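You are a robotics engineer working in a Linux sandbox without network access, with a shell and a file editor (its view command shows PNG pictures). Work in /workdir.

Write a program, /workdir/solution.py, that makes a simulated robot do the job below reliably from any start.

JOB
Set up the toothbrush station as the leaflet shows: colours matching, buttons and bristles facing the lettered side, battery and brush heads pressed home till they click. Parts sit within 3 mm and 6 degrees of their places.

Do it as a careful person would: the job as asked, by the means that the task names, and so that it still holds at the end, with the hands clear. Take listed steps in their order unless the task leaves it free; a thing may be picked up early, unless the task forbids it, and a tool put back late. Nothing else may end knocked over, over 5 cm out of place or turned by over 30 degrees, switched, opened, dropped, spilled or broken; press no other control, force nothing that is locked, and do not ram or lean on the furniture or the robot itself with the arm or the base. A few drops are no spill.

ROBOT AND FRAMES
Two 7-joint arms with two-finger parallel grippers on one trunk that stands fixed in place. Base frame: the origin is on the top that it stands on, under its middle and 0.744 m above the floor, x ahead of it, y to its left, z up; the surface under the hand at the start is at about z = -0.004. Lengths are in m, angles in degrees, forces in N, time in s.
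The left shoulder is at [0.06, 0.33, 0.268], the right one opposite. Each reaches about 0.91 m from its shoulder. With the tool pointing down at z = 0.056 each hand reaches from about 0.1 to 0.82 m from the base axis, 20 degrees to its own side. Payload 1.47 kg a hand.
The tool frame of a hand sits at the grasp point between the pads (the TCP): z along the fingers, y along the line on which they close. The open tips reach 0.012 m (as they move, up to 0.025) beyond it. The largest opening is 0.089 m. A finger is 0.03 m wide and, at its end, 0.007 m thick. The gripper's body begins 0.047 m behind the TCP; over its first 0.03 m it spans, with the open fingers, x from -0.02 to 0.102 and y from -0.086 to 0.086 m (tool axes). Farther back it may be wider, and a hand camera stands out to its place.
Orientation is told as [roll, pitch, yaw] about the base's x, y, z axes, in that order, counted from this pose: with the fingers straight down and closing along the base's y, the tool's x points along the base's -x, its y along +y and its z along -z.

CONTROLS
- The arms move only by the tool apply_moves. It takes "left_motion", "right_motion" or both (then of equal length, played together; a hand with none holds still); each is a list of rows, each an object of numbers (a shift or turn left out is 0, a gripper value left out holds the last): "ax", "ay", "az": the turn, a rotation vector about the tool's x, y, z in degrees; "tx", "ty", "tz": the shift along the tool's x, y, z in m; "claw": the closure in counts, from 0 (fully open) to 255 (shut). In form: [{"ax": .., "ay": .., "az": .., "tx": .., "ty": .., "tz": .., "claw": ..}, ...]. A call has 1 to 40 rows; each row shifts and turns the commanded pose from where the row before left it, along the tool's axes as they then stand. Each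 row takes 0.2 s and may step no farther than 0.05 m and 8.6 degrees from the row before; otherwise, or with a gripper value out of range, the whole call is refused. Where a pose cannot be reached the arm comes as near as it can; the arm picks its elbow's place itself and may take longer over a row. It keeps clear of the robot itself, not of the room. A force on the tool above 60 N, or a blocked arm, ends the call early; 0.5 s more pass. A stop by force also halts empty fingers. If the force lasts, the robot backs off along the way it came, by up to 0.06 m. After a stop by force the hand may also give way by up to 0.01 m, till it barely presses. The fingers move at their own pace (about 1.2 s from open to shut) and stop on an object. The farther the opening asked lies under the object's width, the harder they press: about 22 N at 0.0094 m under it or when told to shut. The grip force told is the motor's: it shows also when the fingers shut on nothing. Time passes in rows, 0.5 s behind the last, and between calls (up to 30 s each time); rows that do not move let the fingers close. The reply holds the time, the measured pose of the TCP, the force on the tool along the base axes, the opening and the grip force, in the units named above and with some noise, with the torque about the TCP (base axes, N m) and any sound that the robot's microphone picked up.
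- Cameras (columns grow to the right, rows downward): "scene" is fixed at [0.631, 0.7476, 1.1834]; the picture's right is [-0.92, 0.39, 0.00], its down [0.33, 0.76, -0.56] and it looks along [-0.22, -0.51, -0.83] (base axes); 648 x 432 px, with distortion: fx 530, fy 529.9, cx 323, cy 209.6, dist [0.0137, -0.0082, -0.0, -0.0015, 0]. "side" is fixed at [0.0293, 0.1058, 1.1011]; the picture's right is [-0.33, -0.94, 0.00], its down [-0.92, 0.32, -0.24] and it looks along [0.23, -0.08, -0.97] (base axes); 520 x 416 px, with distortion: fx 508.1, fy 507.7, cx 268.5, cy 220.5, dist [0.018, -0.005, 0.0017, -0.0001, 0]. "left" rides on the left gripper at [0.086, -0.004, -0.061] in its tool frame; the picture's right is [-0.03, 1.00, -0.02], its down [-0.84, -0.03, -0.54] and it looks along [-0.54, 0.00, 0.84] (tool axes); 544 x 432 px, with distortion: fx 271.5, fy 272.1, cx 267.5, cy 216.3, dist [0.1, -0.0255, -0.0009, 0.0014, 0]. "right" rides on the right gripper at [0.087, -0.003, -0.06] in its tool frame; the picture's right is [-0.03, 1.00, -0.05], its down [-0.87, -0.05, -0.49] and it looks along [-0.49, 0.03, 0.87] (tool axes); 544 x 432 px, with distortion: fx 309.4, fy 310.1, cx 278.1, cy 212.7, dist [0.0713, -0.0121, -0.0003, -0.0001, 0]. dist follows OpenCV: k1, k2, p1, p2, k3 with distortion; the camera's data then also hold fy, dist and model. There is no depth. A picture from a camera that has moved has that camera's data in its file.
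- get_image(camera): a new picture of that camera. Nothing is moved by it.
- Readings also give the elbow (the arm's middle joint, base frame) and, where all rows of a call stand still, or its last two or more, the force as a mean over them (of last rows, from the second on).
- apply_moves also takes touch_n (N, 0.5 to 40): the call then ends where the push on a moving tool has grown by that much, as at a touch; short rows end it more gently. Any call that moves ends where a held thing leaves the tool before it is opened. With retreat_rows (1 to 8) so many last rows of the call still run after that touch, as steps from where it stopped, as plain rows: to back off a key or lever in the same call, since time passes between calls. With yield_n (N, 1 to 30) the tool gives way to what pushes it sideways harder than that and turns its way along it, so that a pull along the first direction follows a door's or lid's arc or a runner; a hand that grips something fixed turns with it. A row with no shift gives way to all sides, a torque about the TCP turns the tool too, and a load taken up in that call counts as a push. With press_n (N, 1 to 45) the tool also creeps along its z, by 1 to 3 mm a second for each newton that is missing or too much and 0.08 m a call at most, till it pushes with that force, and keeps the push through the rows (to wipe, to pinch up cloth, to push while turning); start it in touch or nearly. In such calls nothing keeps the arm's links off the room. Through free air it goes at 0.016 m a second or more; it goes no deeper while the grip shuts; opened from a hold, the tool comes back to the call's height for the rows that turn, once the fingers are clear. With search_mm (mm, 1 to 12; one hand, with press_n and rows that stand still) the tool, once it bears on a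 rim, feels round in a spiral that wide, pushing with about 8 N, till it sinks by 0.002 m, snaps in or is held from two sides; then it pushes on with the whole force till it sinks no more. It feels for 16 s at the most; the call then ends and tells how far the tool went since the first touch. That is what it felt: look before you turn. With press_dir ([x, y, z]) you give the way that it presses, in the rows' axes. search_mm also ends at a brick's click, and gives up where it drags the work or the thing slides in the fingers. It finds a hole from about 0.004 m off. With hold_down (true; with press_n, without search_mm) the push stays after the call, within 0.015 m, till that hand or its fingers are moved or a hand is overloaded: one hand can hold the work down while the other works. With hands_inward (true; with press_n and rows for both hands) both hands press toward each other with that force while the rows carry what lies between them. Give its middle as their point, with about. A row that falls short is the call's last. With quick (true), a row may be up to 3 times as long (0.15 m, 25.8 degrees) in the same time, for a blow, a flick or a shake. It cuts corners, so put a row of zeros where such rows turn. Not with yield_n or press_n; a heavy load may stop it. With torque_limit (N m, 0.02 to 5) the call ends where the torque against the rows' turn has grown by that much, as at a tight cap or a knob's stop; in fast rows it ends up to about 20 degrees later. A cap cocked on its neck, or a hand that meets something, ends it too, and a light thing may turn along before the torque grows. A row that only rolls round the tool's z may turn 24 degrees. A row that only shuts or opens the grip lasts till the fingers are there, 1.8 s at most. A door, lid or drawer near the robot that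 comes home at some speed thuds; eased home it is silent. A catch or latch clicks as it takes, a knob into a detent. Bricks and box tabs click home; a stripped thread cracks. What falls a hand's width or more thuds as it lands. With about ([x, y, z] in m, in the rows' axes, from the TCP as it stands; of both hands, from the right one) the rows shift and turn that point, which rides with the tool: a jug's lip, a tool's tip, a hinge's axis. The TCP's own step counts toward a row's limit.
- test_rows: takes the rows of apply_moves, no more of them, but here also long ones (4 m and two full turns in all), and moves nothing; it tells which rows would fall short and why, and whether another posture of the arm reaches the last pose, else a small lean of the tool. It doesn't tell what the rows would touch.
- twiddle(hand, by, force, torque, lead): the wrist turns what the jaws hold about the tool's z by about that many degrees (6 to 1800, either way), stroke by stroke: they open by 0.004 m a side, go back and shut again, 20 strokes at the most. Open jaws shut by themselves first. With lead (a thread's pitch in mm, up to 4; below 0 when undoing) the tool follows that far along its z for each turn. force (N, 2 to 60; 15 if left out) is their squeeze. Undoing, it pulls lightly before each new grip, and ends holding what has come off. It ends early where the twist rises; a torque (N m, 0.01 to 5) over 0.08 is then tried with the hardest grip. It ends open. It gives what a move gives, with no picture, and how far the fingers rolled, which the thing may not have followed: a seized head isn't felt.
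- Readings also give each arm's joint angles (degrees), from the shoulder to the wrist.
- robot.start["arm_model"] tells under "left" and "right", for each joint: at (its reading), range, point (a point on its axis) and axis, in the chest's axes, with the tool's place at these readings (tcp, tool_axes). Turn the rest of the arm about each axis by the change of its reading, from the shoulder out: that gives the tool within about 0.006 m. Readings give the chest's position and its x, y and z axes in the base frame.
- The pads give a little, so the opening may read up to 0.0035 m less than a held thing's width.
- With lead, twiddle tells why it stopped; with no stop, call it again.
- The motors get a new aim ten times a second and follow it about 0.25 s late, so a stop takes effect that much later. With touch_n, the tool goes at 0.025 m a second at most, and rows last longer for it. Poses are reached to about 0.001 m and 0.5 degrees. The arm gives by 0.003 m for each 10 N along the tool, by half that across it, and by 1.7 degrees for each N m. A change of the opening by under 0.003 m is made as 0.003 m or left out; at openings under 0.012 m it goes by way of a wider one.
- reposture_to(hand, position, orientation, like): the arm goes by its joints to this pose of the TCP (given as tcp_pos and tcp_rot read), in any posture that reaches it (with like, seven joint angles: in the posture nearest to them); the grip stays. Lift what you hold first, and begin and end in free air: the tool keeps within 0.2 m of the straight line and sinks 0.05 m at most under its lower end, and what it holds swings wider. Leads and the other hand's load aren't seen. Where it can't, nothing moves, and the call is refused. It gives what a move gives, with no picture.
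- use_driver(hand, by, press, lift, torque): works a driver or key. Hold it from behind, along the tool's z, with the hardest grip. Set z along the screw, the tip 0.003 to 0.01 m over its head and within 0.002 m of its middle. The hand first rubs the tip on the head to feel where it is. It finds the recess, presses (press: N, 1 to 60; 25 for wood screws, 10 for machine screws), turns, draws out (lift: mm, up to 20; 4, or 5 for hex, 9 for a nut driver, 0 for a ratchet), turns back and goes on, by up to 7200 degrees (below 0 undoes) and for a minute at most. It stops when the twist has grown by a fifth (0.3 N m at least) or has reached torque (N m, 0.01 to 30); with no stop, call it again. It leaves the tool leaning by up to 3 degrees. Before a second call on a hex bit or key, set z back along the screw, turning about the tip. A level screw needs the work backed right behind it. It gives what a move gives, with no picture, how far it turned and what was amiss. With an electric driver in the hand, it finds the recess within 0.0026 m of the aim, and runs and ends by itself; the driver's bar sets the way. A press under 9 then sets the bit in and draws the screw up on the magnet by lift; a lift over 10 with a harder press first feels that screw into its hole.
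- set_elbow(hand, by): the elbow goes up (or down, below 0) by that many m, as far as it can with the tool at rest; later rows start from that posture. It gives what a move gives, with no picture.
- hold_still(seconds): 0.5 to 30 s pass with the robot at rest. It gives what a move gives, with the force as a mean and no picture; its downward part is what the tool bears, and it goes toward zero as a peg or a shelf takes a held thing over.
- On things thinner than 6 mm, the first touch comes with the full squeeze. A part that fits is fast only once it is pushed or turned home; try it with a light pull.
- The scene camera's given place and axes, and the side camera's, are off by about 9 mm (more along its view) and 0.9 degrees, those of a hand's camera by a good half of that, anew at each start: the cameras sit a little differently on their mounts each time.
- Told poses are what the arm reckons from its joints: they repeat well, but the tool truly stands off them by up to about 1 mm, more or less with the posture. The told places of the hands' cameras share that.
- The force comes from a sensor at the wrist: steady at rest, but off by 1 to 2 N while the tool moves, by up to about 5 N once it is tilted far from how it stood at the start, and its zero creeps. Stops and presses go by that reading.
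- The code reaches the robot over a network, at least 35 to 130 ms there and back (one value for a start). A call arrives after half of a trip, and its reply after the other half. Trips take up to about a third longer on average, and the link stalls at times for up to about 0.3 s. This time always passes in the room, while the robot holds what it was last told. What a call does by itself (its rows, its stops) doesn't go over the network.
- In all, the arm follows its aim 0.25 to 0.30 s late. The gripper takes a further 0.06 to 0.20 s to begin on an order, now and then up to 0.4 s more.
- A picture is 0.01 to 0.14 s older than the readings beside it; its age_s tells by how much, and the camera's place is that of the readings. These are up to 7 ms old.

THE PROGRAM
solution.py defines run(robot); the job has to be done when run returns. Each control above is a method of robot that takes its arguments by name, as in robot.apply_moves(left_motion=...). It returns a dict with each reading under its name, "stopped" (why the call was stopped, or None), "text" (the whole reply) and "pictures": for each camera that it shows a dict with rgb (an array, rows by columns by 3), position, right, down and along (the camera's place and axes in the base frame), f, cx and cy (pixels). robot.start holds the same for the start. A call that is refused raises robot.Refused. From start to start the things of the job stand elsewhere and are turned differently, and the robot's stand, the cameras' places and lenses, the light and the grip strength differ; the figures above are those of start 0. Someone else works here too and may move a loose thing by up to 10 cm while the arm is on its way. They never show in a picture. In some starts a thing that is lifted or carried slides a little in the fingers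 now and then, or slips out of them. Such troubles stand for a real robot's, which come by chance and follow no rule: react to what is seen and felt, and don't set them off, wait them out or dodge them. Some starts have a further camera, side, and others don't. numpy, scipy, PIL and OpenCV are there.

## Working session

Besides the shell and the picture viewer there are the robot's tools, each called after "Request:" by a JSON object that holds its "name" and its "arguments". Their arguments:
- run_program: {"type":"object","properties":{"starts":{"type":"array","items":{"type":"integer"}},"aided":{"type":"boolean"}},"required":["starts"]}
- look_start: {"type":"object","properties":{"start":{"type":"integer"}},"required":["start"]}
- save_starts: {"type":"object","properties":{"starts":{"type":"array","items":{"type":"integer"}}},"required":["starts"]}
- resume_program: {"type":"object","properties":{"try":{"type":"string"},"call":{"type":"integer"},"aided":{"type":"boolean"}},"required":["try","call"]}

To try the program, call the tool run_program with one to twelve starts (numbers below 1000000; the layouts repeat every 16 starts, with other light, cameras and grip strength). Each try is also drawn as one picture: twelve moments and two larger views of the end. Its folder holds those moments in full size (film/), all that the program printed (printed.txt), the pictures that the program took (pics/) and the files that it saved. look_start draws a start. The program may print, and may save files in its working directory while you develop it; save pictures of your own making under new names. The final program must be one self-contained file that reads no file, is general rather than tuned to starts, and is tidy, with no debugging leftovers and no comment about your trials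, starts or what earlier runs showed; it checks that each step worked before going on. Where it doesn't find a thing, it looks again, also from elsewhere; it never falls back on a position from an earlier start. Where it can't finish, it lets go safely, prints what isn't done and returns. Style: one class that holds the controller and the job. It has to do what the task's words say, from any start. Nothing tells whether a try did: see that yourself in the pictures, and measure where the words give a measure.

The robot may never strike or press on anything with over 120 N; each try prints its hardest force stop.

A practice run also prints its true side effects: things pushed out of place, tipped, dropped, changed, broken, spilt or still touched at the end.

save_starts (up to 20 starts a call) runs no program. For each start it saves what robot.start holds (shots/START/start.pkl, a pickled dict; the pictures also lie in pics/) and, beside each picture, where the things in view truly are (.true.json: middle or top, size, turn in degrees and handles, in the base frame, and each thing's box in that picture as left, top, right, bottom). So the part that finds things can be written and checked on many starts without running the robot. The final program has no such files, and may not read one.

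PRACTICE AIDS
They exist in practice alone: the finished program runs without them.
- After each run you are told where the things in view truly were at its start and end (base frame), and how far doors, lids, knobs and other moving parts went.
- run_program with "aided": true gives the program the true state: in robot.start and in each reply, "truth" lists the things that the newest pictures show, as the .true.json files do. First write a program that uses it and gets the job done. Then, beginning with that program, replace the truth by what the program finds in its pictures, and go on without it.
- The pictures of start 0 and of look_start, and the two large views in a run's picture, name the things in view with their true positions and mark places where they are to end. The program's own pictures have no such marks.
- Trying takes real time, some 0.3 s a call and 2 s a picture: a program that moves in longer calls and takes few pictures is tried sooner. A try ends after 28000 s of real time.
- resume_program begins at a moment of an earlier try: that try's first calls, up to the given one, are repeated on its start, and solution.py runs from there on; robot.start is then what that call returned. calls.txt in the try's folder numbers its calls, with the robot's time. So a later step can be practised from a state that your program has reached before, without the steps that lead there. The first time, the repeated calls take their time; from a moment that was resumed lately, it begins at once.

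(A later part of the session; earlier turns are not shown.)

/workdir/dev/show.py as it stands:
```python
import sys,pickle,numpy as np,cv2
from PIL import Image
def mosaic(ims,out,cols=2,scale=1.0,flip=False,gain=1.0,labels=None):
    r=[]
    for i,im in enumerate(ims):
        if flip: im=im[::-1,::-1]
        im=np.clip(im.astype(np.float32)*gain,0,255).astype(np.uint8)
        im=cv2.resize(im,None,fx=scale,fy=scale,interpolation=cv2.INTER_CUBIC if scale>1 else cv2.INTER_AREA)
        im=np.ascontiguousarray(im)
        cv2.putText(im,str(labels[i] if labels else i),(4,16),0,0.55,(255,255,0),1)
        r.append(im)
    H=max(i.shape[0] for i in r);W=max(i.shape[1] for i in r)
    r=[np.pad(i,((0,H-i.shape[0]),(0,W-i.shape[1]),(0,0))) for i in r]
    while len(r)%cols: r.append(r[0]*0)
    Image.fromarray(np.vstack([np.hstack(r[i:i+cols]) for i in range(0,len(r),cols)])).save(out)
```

Request:
{"name": "run_program", "arguments": {"starts": [0,3,6,8,12,13], "aided": true}}

```text
start 0: the program ran to its end; ended at 53 s after 36 calls; force stops 0; side effects: none; picture: runs/005_start0/film.png
truly, at the start (base frame, m): station base middle [0.304, 0.105, 0.018], turned 156.0 degrees; blue toothbrush handle middle [0.428, 0.335, 0.073], turned -89.0 degrees; blue brush collar middle [0.356, 0.303, 0.0], turned -144.0 degrees; pink toothbrush handle middle [0.3, 0.343, 0.073], turned -93.0 degrees; pink brush collar middle [0.397, 0.239, 0.0], turned -41.0 degrees; green toothbrush handle middle [0.364, 0.388, 0.073], turned -118.0 degrees; green brush collar middle [0.491, 0.422, 0.0], turned 120.0 degrees; floss box middle [0.554, -0.267, 0.018], turned 42.0 degrees; sand timer middle [0.5, 0.016, 0.034], turned -173.0 degrees; rinse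 cup middle [0.108, -0.197, 0.032], turned -134.0 degrees; brush head middle [0.357, -0.095, 0.044], turned -109.0 degrees; brush head middle [0.361, -0.162, 0.044], turned -73.0 degrees; brush head middle [0.346, -0.21, 0.044], turned -86.0 degrees; battery pack middle [0.351, -0.316, 0.007], turned 148.0 degrees; lid middle [0.73, -0.21, 0.263], turned -102.0 degrees; leaflet middle [0.663, 0.107, 0.127], turned -92.0 degrees
truly, at the end (base frame, m): station base middle [0.304, 0.105, 0.018], turned 156.0 degrees; blue toothbrush handle middle [0.428, 0.335, 0.073], turned -89.0 degrees; blue brush collar middle [0.356, 0.303, 0.0], turned -144.0 degrees; pink toothbrush handle middle [0.3, 0.343, 0.073], turned -93.0 degrees; pink brush collar middle [0.397, 0.239, 0.0], turned -41.0 degrees; green toothbrush handle middle [0.364, 0.388, 0.073], turned -118.0 degrees; green brush collar middle [0.491, 0.422, 0.0], turned 120.0 degrees; floss box middle [0.554, -0.267, 0.018], turned 42.0 degrees; sand timer middle [0.5, 0.016, 0.034], turned -173.0 degrees; rinse cup middle [0.108, -0.197, 0.032], turned -134.0 degrees; brush head middle [0.357, -0.095, 0.044], turned -109.0 degrees; brush head middle [0.361, -0.162, 0.044], turned -73.0 degrees; brush head middle [0.346, -0.21, 0.044], turned -86.0 degrees; battery pack middle [0.351, -0.316, 0.007], turned 148.0 degrees; parts bin middle [0.411, -0.451, 0.064], turned -90.0 degrees; parts bin middle [0.402, 0.637, 0.064], turned -67.0 degrees
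1 q [-4.5, -41.3, 50.5, 118.2, 3.8, 110.3, 123.3] None 16.0 []
 left cmd [0.2722 0.1654 0.2575] is [0.2723, 0.1664, 0.2577] [0.2, 7.6, -59.7] F [0.1, 0.0, 0.3] w 0.0887 0.0 q [-11.0, -47.8, 38.1, 141.2, 21.8, 85.9, 133.0] None 17.9 []
 left cmd [0.2913 0.0885 0.2337] is [0.2906, 0.0888, 0.2337] [-0.1, 27.3, -135.1] F [0.0, 0.4, 0.8] w 0.0887 0.1 q [4.0, -37.0, 51.2, 140.5, 0.8, 66.6, 93.0] None 20.7 []
 left cmd [0.3946 0.0692 0.2653] is [0.3947, 0.0698, 0.2656] [0.2, 2.4, 160.0] F [0.2, 0.3, 0.2] w 0.0887 0.0 q [16.6, -12.6, 19.8, 123.8, 4.1, 65.8, 14.5] None 23.4 []
 left cmd [0.2947 0.0873 0.244 ] is [0.2944, 0.0878, 0.2437] [0.0, 17.4, 70.0] F [0.1, -0.5, -0.5] w 0.0887 0.1 q [39.5, -31.5, -3.2, 145.6, 17.1, 61.7, -81.0] None 26.6 []
posture left cmd [0.3  0.48 0.38] is [0.2995, 0.4799, 0.3797] [0.2, 0.2, -89.8] F [-0.2, 0.0, -0.1] w 0.0887 0.1 q [-30.8, -36.8, -0.8, 124.3, -0.5, 92.2, 58.8] None 30.2 []
 right cmd [ 0.2612 -0.4553  0.355 ] is [0.2614, -0.4552, 0.3552] [0.2, 29.6, 90.1] F [0.1, 0.5, -0.2] w 0.0887 0.0 q [-31.8, -60.1, 16.2, 145.1, -13.4, 82.6, 68.3] None 31.8 []
 right cmd [ 0.5112 -0.4353  0.355 ] is [0.5116, -0.4359, 0.3544] [0.2, 29.5, 90.1] F [0.4, 0.2, 0.0] w 0.0887 0.0 q [-43.7, -7.3, 41.9, 106.9, -25.2, 78.8, 93.0] None 33.9 []
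 right cmd [ 0.5112 -0.1253  0.355 ] is [0.5112, -0.125, 0.3546] [0.2, 29.5, 90.1] F [-0.1, 0.1, 0.0] w 0.0887 0.0 q [-3.1, 26.7, 57.0, 73.3, -42.1, 113.6, 135.9] None 36.3 []
 right cmd [ 0.2112 -0.1253  0.355 ] is [0.211, -0.1259, 0.3541] [0.2, 29.5, 90.1] F [0.1, 0.4, -0.1] w 0.0887 0.0 q [-4.1, -40.0, 48.8, 117.5, 4.7, 108.7, 123.4] None 38.5 []
 right cmd [0.2788 0.0448 0.2627] is [0.2787, 0.0445, 0.263] [0.0, 4.7, 59.7] F [0.7, 0.5, -0.2] w 0.0887 0.1 q [-28.4, -27.8, 75.2, 113.8, 26.0, 80.0, 158.1] None 40.4 []
 right cmd [0.291  0.1284 0.2374] is [0.2905, 0.1285, 0.2367] [0.0, 24.5, 135.0] F [0.0, 0.0, -0.2] w 0.0887 0.1 q [-54.6, -31.2, 113.9, 96.1, 4.9, 77.5, 104.6] None 43.2 []
 right cmd [0.3897 0.1455 0.2708] is [0.3893, 0.145, 0.2699] [0.0, -0.7, -160.1] F [0.2, 0.5, -0.2] w 0.0887 0.0 q [-89.2, -27.7, 132.3, 82.1, 20.8, 79.7, 22.5] None 45.9 []
 right cmd [0.2915 0.1169 0.2486] is [0.2913, 0.1171, 0.2489] [-0.2, 14.5, -70.0] F [0.1, 0.4, 0.1] w 0.0887 0.1 q [-75.7, 1.2, 134.3, 117.4, 13.0, 55.1, -58.2] None 49.1 []
posture right cmd [ 0.3  -0.48  0.38] is [0.2996, -0.4801, 0.3801] [0.2, -0.1, 90.0] F [-0.2, 0.1, 0.0] w 0.0887 0.0 q [-31.9, -36.3, -0.1, 123.9, -0.1, 92.6, 58.1] None 52.7 []

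start 3: the program ran to its end; ended at 56 s after 36 calls; force stops 0; side effects: none; picture: runs/005_start3/film.png
truly, at the start (base frame, m): station base middle [0.329, 0.119, 0.018], turned -171.0 degrees; blue toothbrush handle middle [0.22, 0.324, 0.074], turned -36.0 degrees; blue brush collar middle [0.078, 0.188, 0.0], turned -51.0 degrees; pink toothbrush handle middle [0.356, 0.281, 0.074], turned -36.0 degrees; pink brush collar middle [0.09, 0.238, 0.0], turned -9.0 degrees; green toothbrush handle middle [0.267, 0.388, 0.074], turned -120.0 degrees; green brush collar middle [0.298, 0.256, 0.0], turned 178.0 degrees; floss box middle [0.438, -0.094, 0.018], turned -14.0 degrees; sand timer middle [0.111, 0.08, 0.035], turned -34.0 degrees; rinse cup middle [0.515, -0.148, 0.032], turned -153.0 degrees; brush head middle [0.336, -0.121, 0.045], turned -87.0 degrees; brush head middle [0.33, -0.158, 0.045], turned -91.0 degrees; brush head middle [0.336, -0.191, 0.045], turned -87.0 degrees; battery pack middle [0.231, -0.325, 0.007], turned 167.0 degrees; lid middle [0.685, -0.184, 0.263], turned -52.0 degrees; leaflet middle [0.625, 0.138, 0.132], turned -81.0 degrees
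truly, at the end (base frame, m): station base middle [0.329, 0.119, 0.018], turned -171.0 degrees; blue toothbrush handle middle [0.22, 0.324, 0.074], turned -36.0 degrees; blue brush collar middle [0.078, 0.188, 0.0], turned -51.0 degrees; pink toothbrush handle middle [0.356, 0.281, 0.074], turned -36.0 degrees; pink brush collar middle [0.09, 0.238, 0.0], turned -9.0 degrees; green toothbrush handle middle [0.267, 0.388, 0.074], turned -120.0 degrees; green brush collar middle [0.298, 0.256, 0.0], turned 178.0 degrees; floss box middle [0.438, -0.094, 0.018], turned -14.0 degrees; sand timer middle [0.111, 0.08, 0.035], turned -34.0 degrees; rinse cup middle [0.515, -0.148, 0.032], turned -153.0 degrees; brush head middle [0.336, -0.121, 0.045], turned -87.0 degrees; brush head middle [0.33, -0.158, 0.045], turned -91.0 degrees; brush head middle [0.336, -0.191, 0.045], turned -87.0 degrees; battery pack middle [0.231, -0.325, 0.007], turned 167.0 degrees; parts bin middle [0.414, -0.422, 0.055], turned -87.0 degrees; parts bin middle [0.295, 0.658, 0.055], turned -87.0 degrees
-42.3, 48.1, 118.4, 7.3, 108.9, 123.8] None 19.2 []
 left cmd [0.2968 0.168  0.2624] is [0.2974, 0.1677, 0.262] [0.1, 2.4, -59.8] F [0.0, -0.2, 0.1] w 0.0887 0.0 q [-11.3, -45.9, 35.1, 141.5, 22.9, 81.2, 130.6] None 21.1 []
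 left cmd [0.3044 0.0991 0.235 ] is [0.3045, 0.0981, 0.2347] [-0.1, 22.8, -135.2] F [0.4, -0.3, 0.0] w 0.0887 0.1 q [4.2, -35.7, 46.4, 141.0, 2.4, 65.3, 88.4] None 23.9 []
 left cmd [0.413  0.0921 0.2711] is [0.4137, 0.0917, 0.2706] [0.1, -2.5, 159.9] F [-0.1, -0.3, -0.1] w 0.0887 0.1 q [13.3, -8.2, 19.1, 117.9, 3.4, 72.4, 11.0] None 26.6 []
 left cmd [0.3289 0.109  0.2472] is [0.3292, 0.1083, 0.2467] [0.0, 12.6, 70.0] F [-0.3, -0.3, -0.2] w 0.0887 0.1 q [30.8, -26.9, 1.1, 140.7, 14.2, 64.3, -84.1] None 29.8 []
posture left cmd [0.3  0.48 0.38] is [0.3006, 0.4796, 0.3803] [0.2, 0.0, -90.2] F [0.1, 0.1, -0.2] w 0.0887 0.1 q [-32.3, -36.5, 0.2, 124.0, 0.2, 92.3, 57.7] None 33.5 []
 right cmd [ 0.243  -0.4631  0.3501] is [0.243, -0.4629, 0.3502] [0.0, 35.7, 90.0] F [0.4, -1.3, 0.5] w 0.0887 0.0 q [-31.3, -66.7, 17.6, 150.4, -16.9, 81.2, 68.4] None 35.2 []
 right cmd [ 0.493  -0.4431  0.3501] is [0.4938, -0.4434, 0.3503] [0.0, 35.6, 90.0] F [0.3, -1.1, 0.2] w 0.0887 0.2 q [-48.8, -13.3, 46.1, 113.4, -26.9, 75.4, 93.5] None 37.5 []
 right cmd [ 0.493  -0.1331  0.3501] is [0.4929, -0.1331, 0.3501] [0.1, 35.6, 90.0] F [0.5, -1.1, 0.4] w 0.0887 0.1 q [-6.3, 28.2, 64.6, 77.2, -47.3, 118.5, 139.8] None 39.7 []
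 right cmd [ 0.193  -0.1331  0.3501] is [0.1927, -0.1338, 0.3494] [0.0, 35.5, 90.0] F [0.4, -1.1, 0.6] w 0.0887 0.0 q [-4.6, -41.9, 52.4, 118.4, 3.1, 112.0, 123.8] None 42.0 []
 right cmd [0.2899 0.061  0.2549] is [0.2897, 0.061, 0.2553] [-0.1, 10.6, 60.1] F [0.0, -0.8, 0.5] w 0.0887 0.1 q [-46.9, -29.5, 91.5, 104.1, 26.2, 86.8, 157.8] None 44.0 []
 right cmd [0.3131 0.129  0.2318] is [0.3124, 0.1286, 0.2318] [0.2, 30.7, 135.1] F [0.4, -0.3, -0.3] w 0.0887 0.0 q [-57.9, -36.7, 114.8, 92.5, 3.3, 79.0, 103.6] None 46.9 []
 right cmd [0.4235 0.1478 0.2626] is [0.423, 0.1472, 0.2625] [-0.1, 5.5, -159.8] F [-0.1, -0.1, -0.1] w 0.0887 0.0 q [-89.7, -27.9, 132.1, 84.8, 18.9, 71.4, 21.3] None 49.5 []
 right cmd [0.3257 0.141  0.2417] is [0.3251, 0.1408, 0.2414] [0.0, 20.3, -70.1] F [0.1, 0.4, -0.2] w 0.0887 0.1 q [-85.3, -6.4, 138.6, 113.0, 26.4, 53.4, -70.3] None 52.8 []
posture right cmd [ 0.3  -0.48  0.38] is [0.2998, -0.4799, 0.3798] [0.0, 0.1, 89.9] F [-0.3, -0.2, -0.2] w 0.0887 0.0 q [-31.8, -36.6, -0.1, 124.1, -0.1, 92.4, 58.2] None 56.5 []

start 6: the program ran to its end; ended at 55 s after 36 calls; force stops 0; side effects: none; picture: runs/005_start6/film.png
truly, at the start (base frame, m): station base middle [0.26, 0.051, 0.015], turned -80.0 degrees; blue toothbrush handle middle [0.307, 0.431, 0.07], turned -81.0 degrees; blue brush collar middle [0.163, 0.415, -0.003], turned 137.0 degrees; pink toothbrush handle middle [0.196, 0.231, 0.07], turned -56.0 degrees; pink brush collar middle [0.369, 0.114, -0.003], turned -65.0 degrees; green toothbrush handle middle [0.264, 0.275, 0.07], turned -73.0 degrees; green brush collar middle [0.361, 0.069, -0.003], turned 179.0 degrees; floss box middle [0.38, -0.391, 0.015], turned -1.0 degrees; sand timer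 middle [0.302, -0.369, 0.031], turned -94.0 degrees; rinse cup middle [0.449, 0.014, 0.029], turned 102.0 degrees; brush head middle [0.316, -0.171, 0.042], turned -72.0 degrees; brush head middle [0.317, -0.212, 0.042], turned -83.0 degrees; brush head middle [0.323, -0.257, 0.042], turned -78.0 degrees; battery pack middle [0.11, 0.055, 0.004], turned 136.0 degrees; lid middle [0.621, -0.303, 0.26], turned -125.0 degrees; lid middle [0.595, 0.401, 0.102], turned -37.0 degrees
truly, at the end (base frame, m): station base middle [0.26, 0.051, 0.015], turned -80.0 degrees; blue toothbrush handle middle [0.307, 0.431, 0.07], turned -81.0 degrees; blue brush collar middle [0.163, 0.415, -0.003], turned 137.0 degrees; pink toothbrush handle middle [0.196, 0.231, 0.07], turned -56.0 degrees; pink brush collar middle [0.369, 0.114, -0.003], turned -65.0 degrees; green toothbrush handle middle [0.264, 0.275, 0.07], turned -73.0 degrees; green brush collar middle [0.361, 0.069, -0.003], turned 179.0 degrees; floss box middle [0.38, -0.391, 0.015], turned -1.0 degrees; sand timer middle [0.302, -0.369, 0.031], turned -94.0 degrees; rinse cup middle [0.449, 0.014, 0.029], turned 102.0 degrees; brush head middle [0.316, -0.171, 0.042], turned -72.0 degrees; brush head middle [0.317, -0.212, 0.042], turned -83.0 degrees; brush head middle [0.323, -0.257, 0.042], turned -78.0 degrees; battery pack middle [0.11, 0.055, 0.004], turned 136.0 degrees; parts bin middle [0.38, -0.503, 0.052], turned -87.0 degrees; parts bin middle [0.306, 0.588, 0.052], turned -84.0 degrees
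 52.2, 118.9, 3.0, 111.5, 123.1] None 18.0 []
 left cmd [0.2217 0.1117 0.2493] is [0.2219, 0.1115, 0.2493] [0.2, 10.7, -59.9] F [-0.2, -0.5, 0.6] w 0.0887 0.0 q [-8.9, -51.0, 47.1, 138.4, 28.0, 91.4, 140.8] None 19.9 []
 left cmd [0.2472 0.0417 0.227 ] is [0.2468, 0.0415, 0.2269] [-0.3, 30.7, -135.1] F [0.3, 0.3, 0.0] w 0.0887 0.0 q [0.1, -37.3, 64.4, 134.4, 3.4, 71.2, 100.6] None 22.7 []
 left cmd [0.3554 0.0196 0.2569] is [0.3556, 0.0198, 0.2575] [0.0, 5.7, 159.8] F [0.2, 0.1, -0.2] w 0.0887 0.2 q [16.4, -14.7, 28.7, 126.8, 5.3, 61.0, 22.1] None 25.4 []
 left cmd [0.2542 0.0274 0.2365] is [0.2536, 0.0273, 0.2364] [-0.1, 20.8, 70.0] F [-0.2, 0.2, -0.4] w 0.0887 0.0 q [44.8, -29.9, 2.6, 147.1, 24.1, 55.3, -75.4] None 28.7 []
posture left cmd [0.3  0.48 0.38] is [0.2998, 0.4805, 0.3798] [-0.1, -0.3, -90.1] F [-0.1, -0.3, 0.1] w 0.0887 0.0 q [-31.2, -36.3, -0.6, 123.9, -0.2, 92.6, 58.2] None 32.1 []
 right cmd [ 0.2769 -0.4491  0.3558] is [0.2769, -0.4493, 0.3558] [0.0, 28.0, 89.9] F [0.1, 0.4, 0.0] w 0.0887 0.1 q [-30.9, -56.3, 16.5, 142.8, -12.6, 82.5, 70.3] None 33.7 []
 right cmd [ 0.5269 -0.4291  0.3558] is [0.5275, -0.4292, 0.3561] [0.0, 27.9, 89.9] F [-0.1, 0.5, -0.1] w 0.0887 0.0 q [-40.4, -2.9, 40.5, 102.6, -26.4, 80.8, 94.7] None 36.0 []
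 right cmd [ 0.5269 -0.1191  0.3558] is [0.5266, -0.119, 0.3556] [0.1, 27.9, 89.9] F [0.0, 0.4, 0.1] w 0.0887 0.0 q [1.0, 28.5, 52.4, 68.7, -41.8, 113.3, 134.3] None 38.2 []
 right cmd [ 0.2269 -0.1191  0.3558] is [0.2265, -0.1198, 0.3556] [0.0, 27.8, 89.9] F [-0.1, 0.4, -0.2] w 0.0887 0.2 q [-3.6, -36.5, 48.0, 116.2, 3.8, 106.9, 124.9] None 40.5 []
 right cmd [ 0.2489 -0.0114  0.2631] is [0.2486, -0.0115, 0.2637] [0.2, 3.0, 59.9] F [-0.4, 0.2, 0.3] w 0.0887 0.0 q [-10.8, -37.5, 55.9, 126.9, 29.7, 81.0, 152.0] None 42.4 []
 right cmd [0.2517 0.0875 0.2358] is [0.2513, 0.0875, 0.2362] [0.1, 23.0, 135.1] F [-0.3, -0.2, 0.1] w 0.0887 0.0 q [-35.6, -21.3, 101.9, 109.2, -0.6, 74.7, 110.7] None 45.2 []
 right cmd [0.3364 0.1027 0.2716] is [0.3364, 0.1026, 0.272] [-0.1, -1.9, -159.8] F [-0.1, 0.3, 0.0] w 0.0887 0.0 q [-64.8, -17.9, 113.1, 98.9, 18.0, 76.2, 24.3] None 47.9 []
 right cmd [0.2374 0.0532 0.248 ] is [0.2369, 0.053, 0.2479] [0.4, 13.0, -69.7] F [-0.3, 0.0, -0.1] w 0.0887 0.0 q [-51.1, 35.2, 121.2, 132.3, -25.9, 58.8, -25.9] None 51.2 []
posture right cmd [ 0.3  -0.48  0.38] is [0.2999, -0.4801, 0.3801] [-0.1, 0.1, 90.1] F [0.0, 0.3, -0.2] w 0.0887 0.1 q [-31.9, -36.6, -0.1, 124.1, 0.0, 92.3, 57.9] None 54.9 []

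start 8: the program ran to its end; ended at 66 s after 37 calls; force stops 0; side effects: none; picture: runs/005_start8/film.png
truly, at the start (base frame, m): station base middle [0.195, 0.073, 0.022], turned 85.0 degrees; blue toothbrush handle middle [0.541, 0.309, 0.078], turned -93.0 degrees; blue brush collar middle [0.443, 0.306, 0.003], turned -16.0 degrees; pink toothbrush handle middle [0.355, 0.089, 0.078], turned -59.0 degrees; pink brush collar middle [0.455, 0.08, 0.003], turned 63.0 degrees; green toothbrush handle middle [0.508, 0.229, 0.078], turned -86.0 degrees; green brush collar middle [0.41, 0.311, 0.003], turned -53.0 degrees; floss box middle [0.368, -0.037, 0.022], turned 80.0 degrees; sand timer middle [0.19, -0.361, 0.038], turned 107.0 degrees; rinse cup middle [0.451, -0.322, 0.036], turned -141.0 degrees; brush head middle [0.334, -0.234, 0.049], turned -96.0 degrees; brush head middle [0.333, -0.283, 0.049], turned -104.0 degrees; brush head middle [0.341, -0.318, 0.049], turned -80.0 degrees; battery pack middle [0.393, -0.371, 0.01], turned -45.0 degrees; lid middle [0.676, -0.394, 0.266], turned -134.0 degrees; laundry detergent middle [0.676, -0.394, 0.141], turned -134.0 degrees
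truly, at the end (base frame, m): station base middle [0.195, 0.073, 0.022], turned 85.0 degrees; blue toothbrush handle middle [0.541, 0.309, 0.078], turned -93.0 degrees; blue brush collar middle [0.443, 0.306, 0.003], turned -16.0 degrees; pink toothbrush handle middle [0.355, 0.089, 0.078], turned -59.0 degrees; pink brush collar middle [0.455, 0.08, 0.003], turned 63.0 degrees; green toothbrush handle middle [0.508, 0.229, 0.078], turned -86.0 degrees; green brush collar middle [0.41, 0.311, 0.003], turned -53.0 degrees; floss box middle [0.368, -0.037, 0.022], turned 80.0 degrees; sand timer middle [0.19, -0.361, 0.038], turned 107.0 degrees; rinse cup middle [0.451, -0.322, 0.036], turned -141.0 degrees; brush head middle [0.334, -0.234, 0.049], turned -96.0 degrees; brush head middle [0.333, -0.283, 0.049], turned -104.0 degrees; brush head middle [0.341, -0.318, 0.049], turned -80.0 degrees; battery pack middle [0.393, -0.371, 0.01], turned -45.0 degrees; parts bin middle [0.353, -0.498, 0.061], turned -113.0 degrees; parts bin middle [0.455, 0.557, 0.061], turned -91.0 degrees
089 0.0 q [-5.1, -38.0, 51.2, 116.9, 2.6, 109.0, 124.8] None 17.8 []
 left cmd [0.1741 0.1343 0.2639] is [0.1735, 0.135, 0.2643] [0.0, 7.2, -59.9] F [0.3, -0.1, -0.3] w 0.089 0.0 q [0.6, -62.8, 38.0, 144.3, 28.7, 97.7, 141.4] None 19.6 []
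 left cmd [0.1848 0.0466 0.2383] is [0.1843, 0.0469, 0.2387] [-0.2, 27.3, -135.0] F [1.2, -0.5, -0.1] w 0.089 0.1 q [11.2, -43.8, 58.7, 136.0, 10.0, 78.3, 101.1] None 22.4 []
 left cmd [0.2778 0.0289 0.2721] is [0.2782, 0.0302, 0.2724] [0.1, 2.4, 160.0] F [0.4, 0.3, -0.8] w 0.089 0.1 q [27.6, -24.5, 23.2, 131.9, 8.9, 68.9, 26.0] None 25.0 []
 left cmd [0.1788 0.0632 0.2496] is [0.1787, 0.0644, 0.2497] [-0.2, 17.3, 70.1] F [0.0, 0.8, -0.7] w 0.089 0.0 q [58.0, -47.8, -1.5, 155.5, 14.1, 62.3, -58.5] None 28.2 []
posture left cmd [0.3  0.48 0.38] is [0.2994, 0.4802, 0.3804] [0.0, 0.0, -90.1] F [0.1, 0.5, -0.3] w 0.089 0.1 q [-31.4, -36.4, -0.4, 124.0, -0.2, 92.5, 58.1] None 31.3 []
 right cmd [ 0.2592 -0.4633  0.3557] is [0.259, -0.4634, 0.3556] [0.1, 32.8, 90.0] F [0.5, 0.3, -0.7] w 0.089 0.0 q [-31.7, -61.4, 16.6, 146.7, -15.9, 81.0, 68.9] None 33.1 []
 right cmd [ 0.5092 -0.4433  0.3557] is [0.5096, -0.4435, 0.3558] [0.1, 32.7, 90.0] F [0.2, 0.2, -1.0] w 0.089 0.1 q [-45.1, -8.1, 43.3, 108.2, -27.8, 78.1, 94.0] None 35.1 []
 right cmd [ 0.5092 -0.1333  0.3557] is [0.5089, -0.1334, 0.3558] [0.1, 32.7, 90.0] F [0.1, 0.1, -1.2] w 0.089 0.1 q [-3.3, 27.1, 58.2, 73.9, -44.7, 115.9, 136.2] None 37.5 []
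 right cmd [ 0.2092 -0.1333  0.3557] is [0.2085, -0.1335, 0.3553] [0.0, 32.6, 90.0] F [-0.1, 0.2, -0.9] w 0.089 0.1 q [-5.0, -40.5, 50.2, 117.6, 3.0, 110.2, 122.8] None 39.8 []
 right cmd [0.1648 0.007  0.264 ] is [0.1645, 0.0071, 0.2634] [-0.2, 7.8, 60.1] F [0.2, -0.4, -0.1] w 0.089 0.0 q [130.0, -28.6, -48.7, 126.9, -18.0, 80.9, -149.6] None 49.6 []
 right cmd [0.1868 0.0898 0.2414] is [0.1864, 0.0897, 0.2416] [0.2, 27.8, 135.2] F [-0.8, 1.2, -0.8] w 0.089 0.0 q [63.3, 7.5, 22.5, 106.7, -23.3, 86.1, 136.7] None 57.6 []
 right cmd [0.288  0.1145 0.2714] is [0.2883, 0.1145, 0.2712] [-0.2, 2.9, -159.9] F [0.2, 0.0, 0.3] w 0.089 0.0 q [51.3, 2.6, 12.6, 107.3, -2.5, 67.9, 44.6] None 60.2 []
 right cmd [0.181  0.0928 0.2511] is [0.1806, 0.0928, 0.2502] [0.1, 17.9, -69.8] F [1.4, -0.2, 1.2] w 0.089 0.0 q [66.6, -16.1, 2.6, 134.4, 16.3, 49.2, -50.3] None 63.4 []
posture right cmd [ 0.3  -0.48  0.38] is [0.2995, -0.4804, 0.3801] [0.0, 0.1, 90.0] F [0.4, -0.1, 0.2] w 0.089 0.0 q [-31.7, -36.5, -0.2, 124.1, -0.3, 92.4, 58.2] None 66.3 []

start 12: the program ran to its end; ended at 81 s after 38 calls; force stops 0; side effects: none; picture: runs/005_start12/film.png
truly, at the start (base frame, m): station base middle [0.198, -0.037, 0.022], turned 73.0 degrees; blue toothbrush handle middle [0.272, 0.167, 0.08], turned -82.0 degrees; blue brush collar middle [0.427, 0.175, 0.003], turned 92.0 degrees; pink toothbrush handle middle [0.349, 0.083, 0.08], turned -88.0 degrees; pink brush collar middle [0.355, 0.221, 0.003], turned 83.0 degrees; green toothbrush handle middle [0.277, 0.247, 0.08], turned -110.0 degrees; green brush collar middle [0.114, 0.172, 0.003], turned -53.0 degrees; floss box middle [0.49, -0.131, 0.022], turned 163.0 degrees; sand timer middle [0.31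, -0.119, 0.039], turned 40.0 degrees; rinse cup middle [0.475, -0.364, 0.036], turned 149.0 degrees; brush head middle [0.356, -0.325, 0.049], turned -85.0 degrees; brush head middle [0.358, -0.355, 0.049], turned -78.0 degrees; brush head middle [0.347, -0.407, 0.049], turned -79.0 degrees; battery pack middle [0.453, -0.081, 0.01], turned 32.0 degrees; leaflet middle [0.647, -0.073, 0.135], turned -85.0 degrees; lid middle [0.694, -0.406, 0.265], turned -107.0 degrees
truly, at the end (base frame, m): station base middle [0.198, -0.037, 0.022], turned 73.0 degrees; blue toothbrush handle middle [0.272, 0.167, 0.08], turned -82.0 degrees; blue brush collar middle [0.427, 0.175, 0.003], turned 92.0 degrees; pink toothbrush handle middle [0.349, 0.083, 0.08], turned -88.0 degrees; pink brush collar middle [0.355, 0.221, 0.003], turned 83.0 degrees; green toothbrush handle middle [0.277, 0.247, 0.08], turned -110.0 degrees; green brush collar middle [0.114, 0.172, 0.003], turned -53.0 degrees; floss box middle [0.49, -0.131, 0.022], turned 163.0 degrees; sand timer middle [0.31, -0.119, 0.039], turned 40.0 degrees; rinse cup middle [0.475, -0.364, 0.036], turned 149.0 degrees; brush head middle [0.356, -0.325, 0.049], turned -85.0 degrees; brush head middle [0.358, -0.355, 0.049], turned -78.0 degrees; brush head middle [0.347, -0.407, 0.049], turned -79.0 degrees; battery pack middle [0.453, -0.081, 0.01], turned 32.0 degrees; parts bin middle [0.363, 0.459, 0.058], turned -89.0 degrees; parts bin middle [0.408, -0.652, 0.058], turned -89.0 degrees
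9] None 18.3 []
 left cmd [0.1742 0.0288 0.2568] is [0.1743, 0.0285, 0.2567] [-0.2, 10.9, -60.2] F [-0.2, 0.1, 0.0] w 0.0888 0.1 q [141.8, -45.5, -56.2, 129.1, -29.4, 90.4, -139.5] None 28.3 []
 left cmd [ 0.1928 -0.0579  0.2335] is [0.1924, -0.0583, 0.2334] [-0.3, 31.2, -135.2] F [-0.3, 0.3, -0.1] w 0.0888 0.0 q [56.0, 3.9, 29.4, 113.1, -25.0, 85.8, 137.5] None 36.4 []
 left cmd [ 0.2852 -0.0825  0.2646] is [0.2847, -0.0826, 0.2646] [-0.1, 6.3, 159.8] F [-0.3, 0.0, 0.2] w 0.0888 0.1 q [50.0, -4.8, 12.8, 117.3, -3.6, 62.9, 44.2] None 39.2 []
 left cmd [ 0.1799 -0.053   0.2435] is [0.1785, -0.0531, 0.2438] [-0.2, 21.1, 69.7] F [-0.1, 0.2, 0.1] w 0.0888 0.1 q [72.8, -25.1, -5.7, 144.0, 16.2, 46.3, -52.6] None 42.5 []
posture left cmd [0.3  0.48 0.38] is [0.2995, 0.4802, 0.3805] [0.2, -0.2, -89.6] F [-0.3, 0.3, -0.3] w 0.0888 0.0 q [-31.7, -36.5, -0.4, 124.0, 0.1, 92.5, 58.3] None 45.5 []
 right cmd [ 0.2314 -0.456   0.3588] is [0.2313, -0.4561, 0.3588] [-0.3, 28.8, 90.1] F [-0.1, 0.1, -0.1] w 0.0888 0.1 q [-31.2, -66.1, 13.3, 146.8, -13.8, 86.1, 65.0] None 47.2 []
 right cmd [ 0.4814 -0.436   0.3588] is [0.4822, -0.4367, 0.3589] [-0.1, 28.9, 89.9] F [-0.2, -0.1, 0.2] w 0.0888 0.1 q [-43.6, -14.9, 38.7, 112.5, -20.1, 77.1, 88.7] None 49.3 []
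 right cmd [ 0.4814 -0.126   0.3588] is [0.481, -0.1262, 0.3579] [0.1, 28.8, 90.0] F [-0.2, -0.1, 0.1] w 0.0888 0.1 q [-11.6, 22.2, 65.0, 80.6, -38.7, 112.0, 138.2] None 51.8 []
 right cmd [ 0.1814 -0.126   0.3588] is [0.1813, -0.1258, 0.3583] [-0.2, 29.0, 89.9] F [-0.2, -0.1, 0.0] w 0.0888 0.2 q [-3.6, -46.0, 48.3, 118.2, 8.0, 112.0, 121.8] None 54.1 []
 right cmd [ 0.1512 -0.0874  0.2698] is [0.1513, -0.0871, 0.2701] [-0.1, 4.1, 59.9] F [0.1, 0.0, 0.3] w 0.0888 0.1 q [128.1, -57.8, -39.5, 141.4, -29.8, 92.4, -135.2] None 64.1 []
 right cmd [ 0.1704 -0.0298  0.2451] is [0.1706, -0.0289, 0.2446] [0.1, 24.1, 134.9] F [0.1, 0.1, 0.2] w 0.0888 0.0 q [35.0, -25.9, 42.2, 133.5, -4.2, 78.0, 118.9] None 72.2 []
 right cmd [ 0.2945 -0.0188  0.2777] is [0.2952, -0.0183, 0.2771] [0.1, -1.3, -160.0] F [0.2, 0.2, 0.3] w 0.0888 0.1 q [44.7, -16.1, 7.0, 125.0, 2.7, 72.1, 30.6] None 74.9 []
 right cmd [ 0.2059 -0.0158  0.256 ] is [0.206, -0.0162, 0.2558] [0.1, 14.0, -70.0] F [0.2, 0.1, 0.1] w 0.0888 0.1 q [67.8, -33.3, -7.8, 145.2, 7.3, 58.6, -52.4] None 78.3 []
posture right cmd [ 0.3  -0.48  0.38] is [0.2998, -0.4804, 0.3803] [-0.1, -0.1, 90.0] F [0.1, 0.2, 0.0] w 0.0888 0.1 q [-31.7, -36.4, -0.3, 123.9, 0.0, 92.5, 58.0] None 81.3 []

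start 13: the program ran to its end; ended at 83 s after 38 calls; force stops 0; side effects: none; picture: runs/005_start13/film.png
truly, at the start (base frame, m): station base middle [0.194, -0.02, 0.013], turned -84.0 degrees; blue toothbrush handle middle [0.35, 0.297, 0.067], turned -55.0 degrees; blue brush collar middle [0.352, 0.193, -0.005], turned -65.0 degrees; pink toothbrush handle middle [0.363, 0.416, 0.067], turned -66.0 degrees; pink brush collar middle [0.262, 0.489, -0.005], turned 136.0 degrees; green toothbrush handle middle [0.362, 0.114, 0.067], turned -62.0 degrees; green brush collar middle [0.477, 0.049, -0.005], turned -178.0 degrees; floss box middle [0.237, -0.313, 0.013], turned -169.0 degrees; sand timer middle [0.209, -0.273, 0.028], turned -29.0 degrees; rinse cup middle [0.095, -0.217, 0.026], turned 101.0 degrees; brush head middle [0.376, -0.198, 0.039], turned -102.0 degrees; brush head middle [0.381, -0.254, 0.039], turned -68.0 degrees; brush head middle [0.394, -0.3, 0.039], turned -95.0 degrees; battery pack middle [0.468, -0.235, 0.001], turned -130.0 degrees; lid middle [0.684, -0.256, 0.258], turned -100.0 degrees; laundry detergent middle [0.684, -0.256, 0.133], turned -100.0 degrees
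truly, at the end (base frame, m): station base middle [0.194, -0.02, 0.013], turned -84.0 degrees; blue toothbrush handle middle [0.35, 0.297, 0.067], turned -55.0 degrees; blue brush collar middle [0.352, 0.193, -0.005], turned -65.0 degrees; pink toothbrush handle middle [0.363, 0.416, 0.067], turned -66.0 degrees; pink brush collar middle [0.262, 0.489, -0.005], turned 136.0 degrees; green toothbrush handle middle [0.362, 0.114, 0.067], turned -62.0 degrees; green brush collar middle [0.477, 0.049, -0.005], turned -178.0 degrees; floss box middle [0.237, -0.313, 0.013], turned -169.0 degrees; sand timer middle [0.209, -0.273, 0.028], turned -29.0 degrees; rinse cup middle [0.095, -0.217, 0.026], turned 101.0 degrees; brush head middle [0.376, -0.198, 0.039], turned -102.0 degrees; brush head middle [0.381, -0.254, 0.039], turned -68.0 degrees; brush head middle [0.394, -0.3, 0.039], turned -95.0 degrees; battery pack middle [0.468, -0.235, 0.001], turned -130.0 degrees; parts bin middle [0.429, -0.459, 0.058], turned -101.0 degrees; parts bin middle [0.351, 0.613, 0.058], turned -84.0 degrees
24.6] None 18.6 []
 left cmd [0.1679 0.0306 0.2531] is [0.1679, 0.0307, 0.2523] [0.2, 5.2, -60.2] F [0.1, -0.2, -0.3] w 0.089 0.0 q [123.6, -38.5, -43.2, 135.9, -23.3, 80.2, -146.7] None 28.9 []
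 left cmd [ 0.1736 -0.0442  0.2254] is [0.1734, -0.0447, 0.2249] [0.2, 25.1, -134.9] F [-0.1, 0.2, 0.1] w 0.089 0.1 q [47.4, -3.4, 36.3, 120.8, -17.9, 78.6, 134.6] None 37.2 []
 left cmd [ 0.2739 -0.052   0.2619] is [0.2734, -0.0517, 0.2617] [-0.2, 0.1, 159.9] F [0.1, -0.1, -0.5] w 0.089 0.1 q [46.8, -7.5, 13.4, 119.3, 1.6, 68.0, 39.4] None 40.0 []
 left cmd [ 0.1886 -0.0271  0.2376] is [0.1884, -0.0274, 0.2373] [-0.1, 15.0, 69.9] F [0.3, -0.3, -0.4] w 0.089 0.1 q [67.6, -25.9, -2.4, 143.7, 12.0, 51.9, -51.2] None 43.5 []
posture left cmd [0.3  0.48 0.38] is [0.3002, 0.4802, 0.3804] [0.1, -0.2, -89.9] F [0.1, -0.3, -0.4] w 0.089 0.0 q [-31.6, -36.4, -0.4, 123.9, 0.0, 92.5, 58.1] None 46.6 []
 right cmd [ 0.2341 -0.4495  0.3569] is [0.2344, -0.4492, 0.3574] [-0.2, 27.6, 90.1] F [0.3, 0.4, -0.7] w 0.089 0.0 q [-31.0, -65.4, 13.8, 146.2, -12.5, 86.8, 65.4] None 48.3 []
 right cmd [ 0.4841 -0.4295  0.3569] is [0.4846, -0.4291, 0.3568] [-0.2, 27.5, 90.0] F [-0.1, 0.1, -1.0] w 0.089 0.1 q [-43.0, -14.4, 38.6, 112.0, -18.9, 77.2, 88.7] None 50.5 []
 right cmd [ 0.4841 -0.1195  0.3569] is [0.4837, -0.1193, 0.3556] [-0.2, 27.6, 90.1] F [-0.1, 0.3, -0.7] w 0.089 0.1 q [-10.7, 22.1, 63.8, 80.4, -37.9, 110.6, 138.3] None 53.0 []
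 right cmd [ 0.1841 -0.1195  0.3569] is [0.1838, -0.1196, 0.3557] [-0.3, 27.5, 90.0] F [-0.1, 0.1, -0.9] w 0.089 0.1 q [-3.0, -45.2, 48.0, 118.3, 8.9, 110.7, 122.7] None 55.4 []
 right cmd [ 0.1536 -0.0664  0.2619] is [0.1532, -0.0668, 0.2607] [-0.1, 2.6, 60.0] F [0.0, -0.2, 0.1] w 0.089 0.2 q [121.7, -50.1, -37.7, 142.0, -26.7, 84.5, -140.7] None 65.5 []
 right cmd [ 0.1645 -0.0053  0.2349] is [0.1637, -0.0055, 0.2334] [0.1, 22.7, 135.0] F [-0.5, -0.6, -0.8] w 0.089 0.0 q [36.0, -20.2, 43.3, 131.1, -5.7, 76.1, 123.0] None 73.7 []
 right cmd [ 0.2831 -0.0008  0.2704] is [0.2825, -0.0006, 0.2694] [-0.2, -2.4, -160.0] F [-0.4, -0.4, 0.1] w 0.089 0.0 q [44.2, -14.0, 9.9, 124.2, 4.1, 71.6, 32.3] None 76.5 []
 right cmd [ 0.2006 -0.0065  0.2469] is [0.1997, -0.0067, 0.2459] [0.1, 12.5, -69.9] F [0.4, -0.4, 0.5] w 0.089 0.1 q [66.1, -30.7, -4.1, 144.9, 8.4, 57.4, -51.8] None 79.9 []
posture right cmd [ 0.3  -0.48  0.38] is [0.2992, -0.4805, 0.3804] [-0.3, -0.2, 89.8] F [0.0, -0.6, -0.1] w 0.089 0.0 q [-31.9, -36.6, -0.3, 124.1, 0.1, 92.4, 58.0] None 83.1 []
```

```bash
cd /workdir; python3 -c "
import sys;sys.path.insert(0,'dev')
from show import *
s=pickle.load(open('runs/005_start8/shots.pkl','rb'))
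mosaic([x['rgb'] for x in s],'viz/a.png',4,0.85,True,1.2)
"
```

```text
(no output)
```

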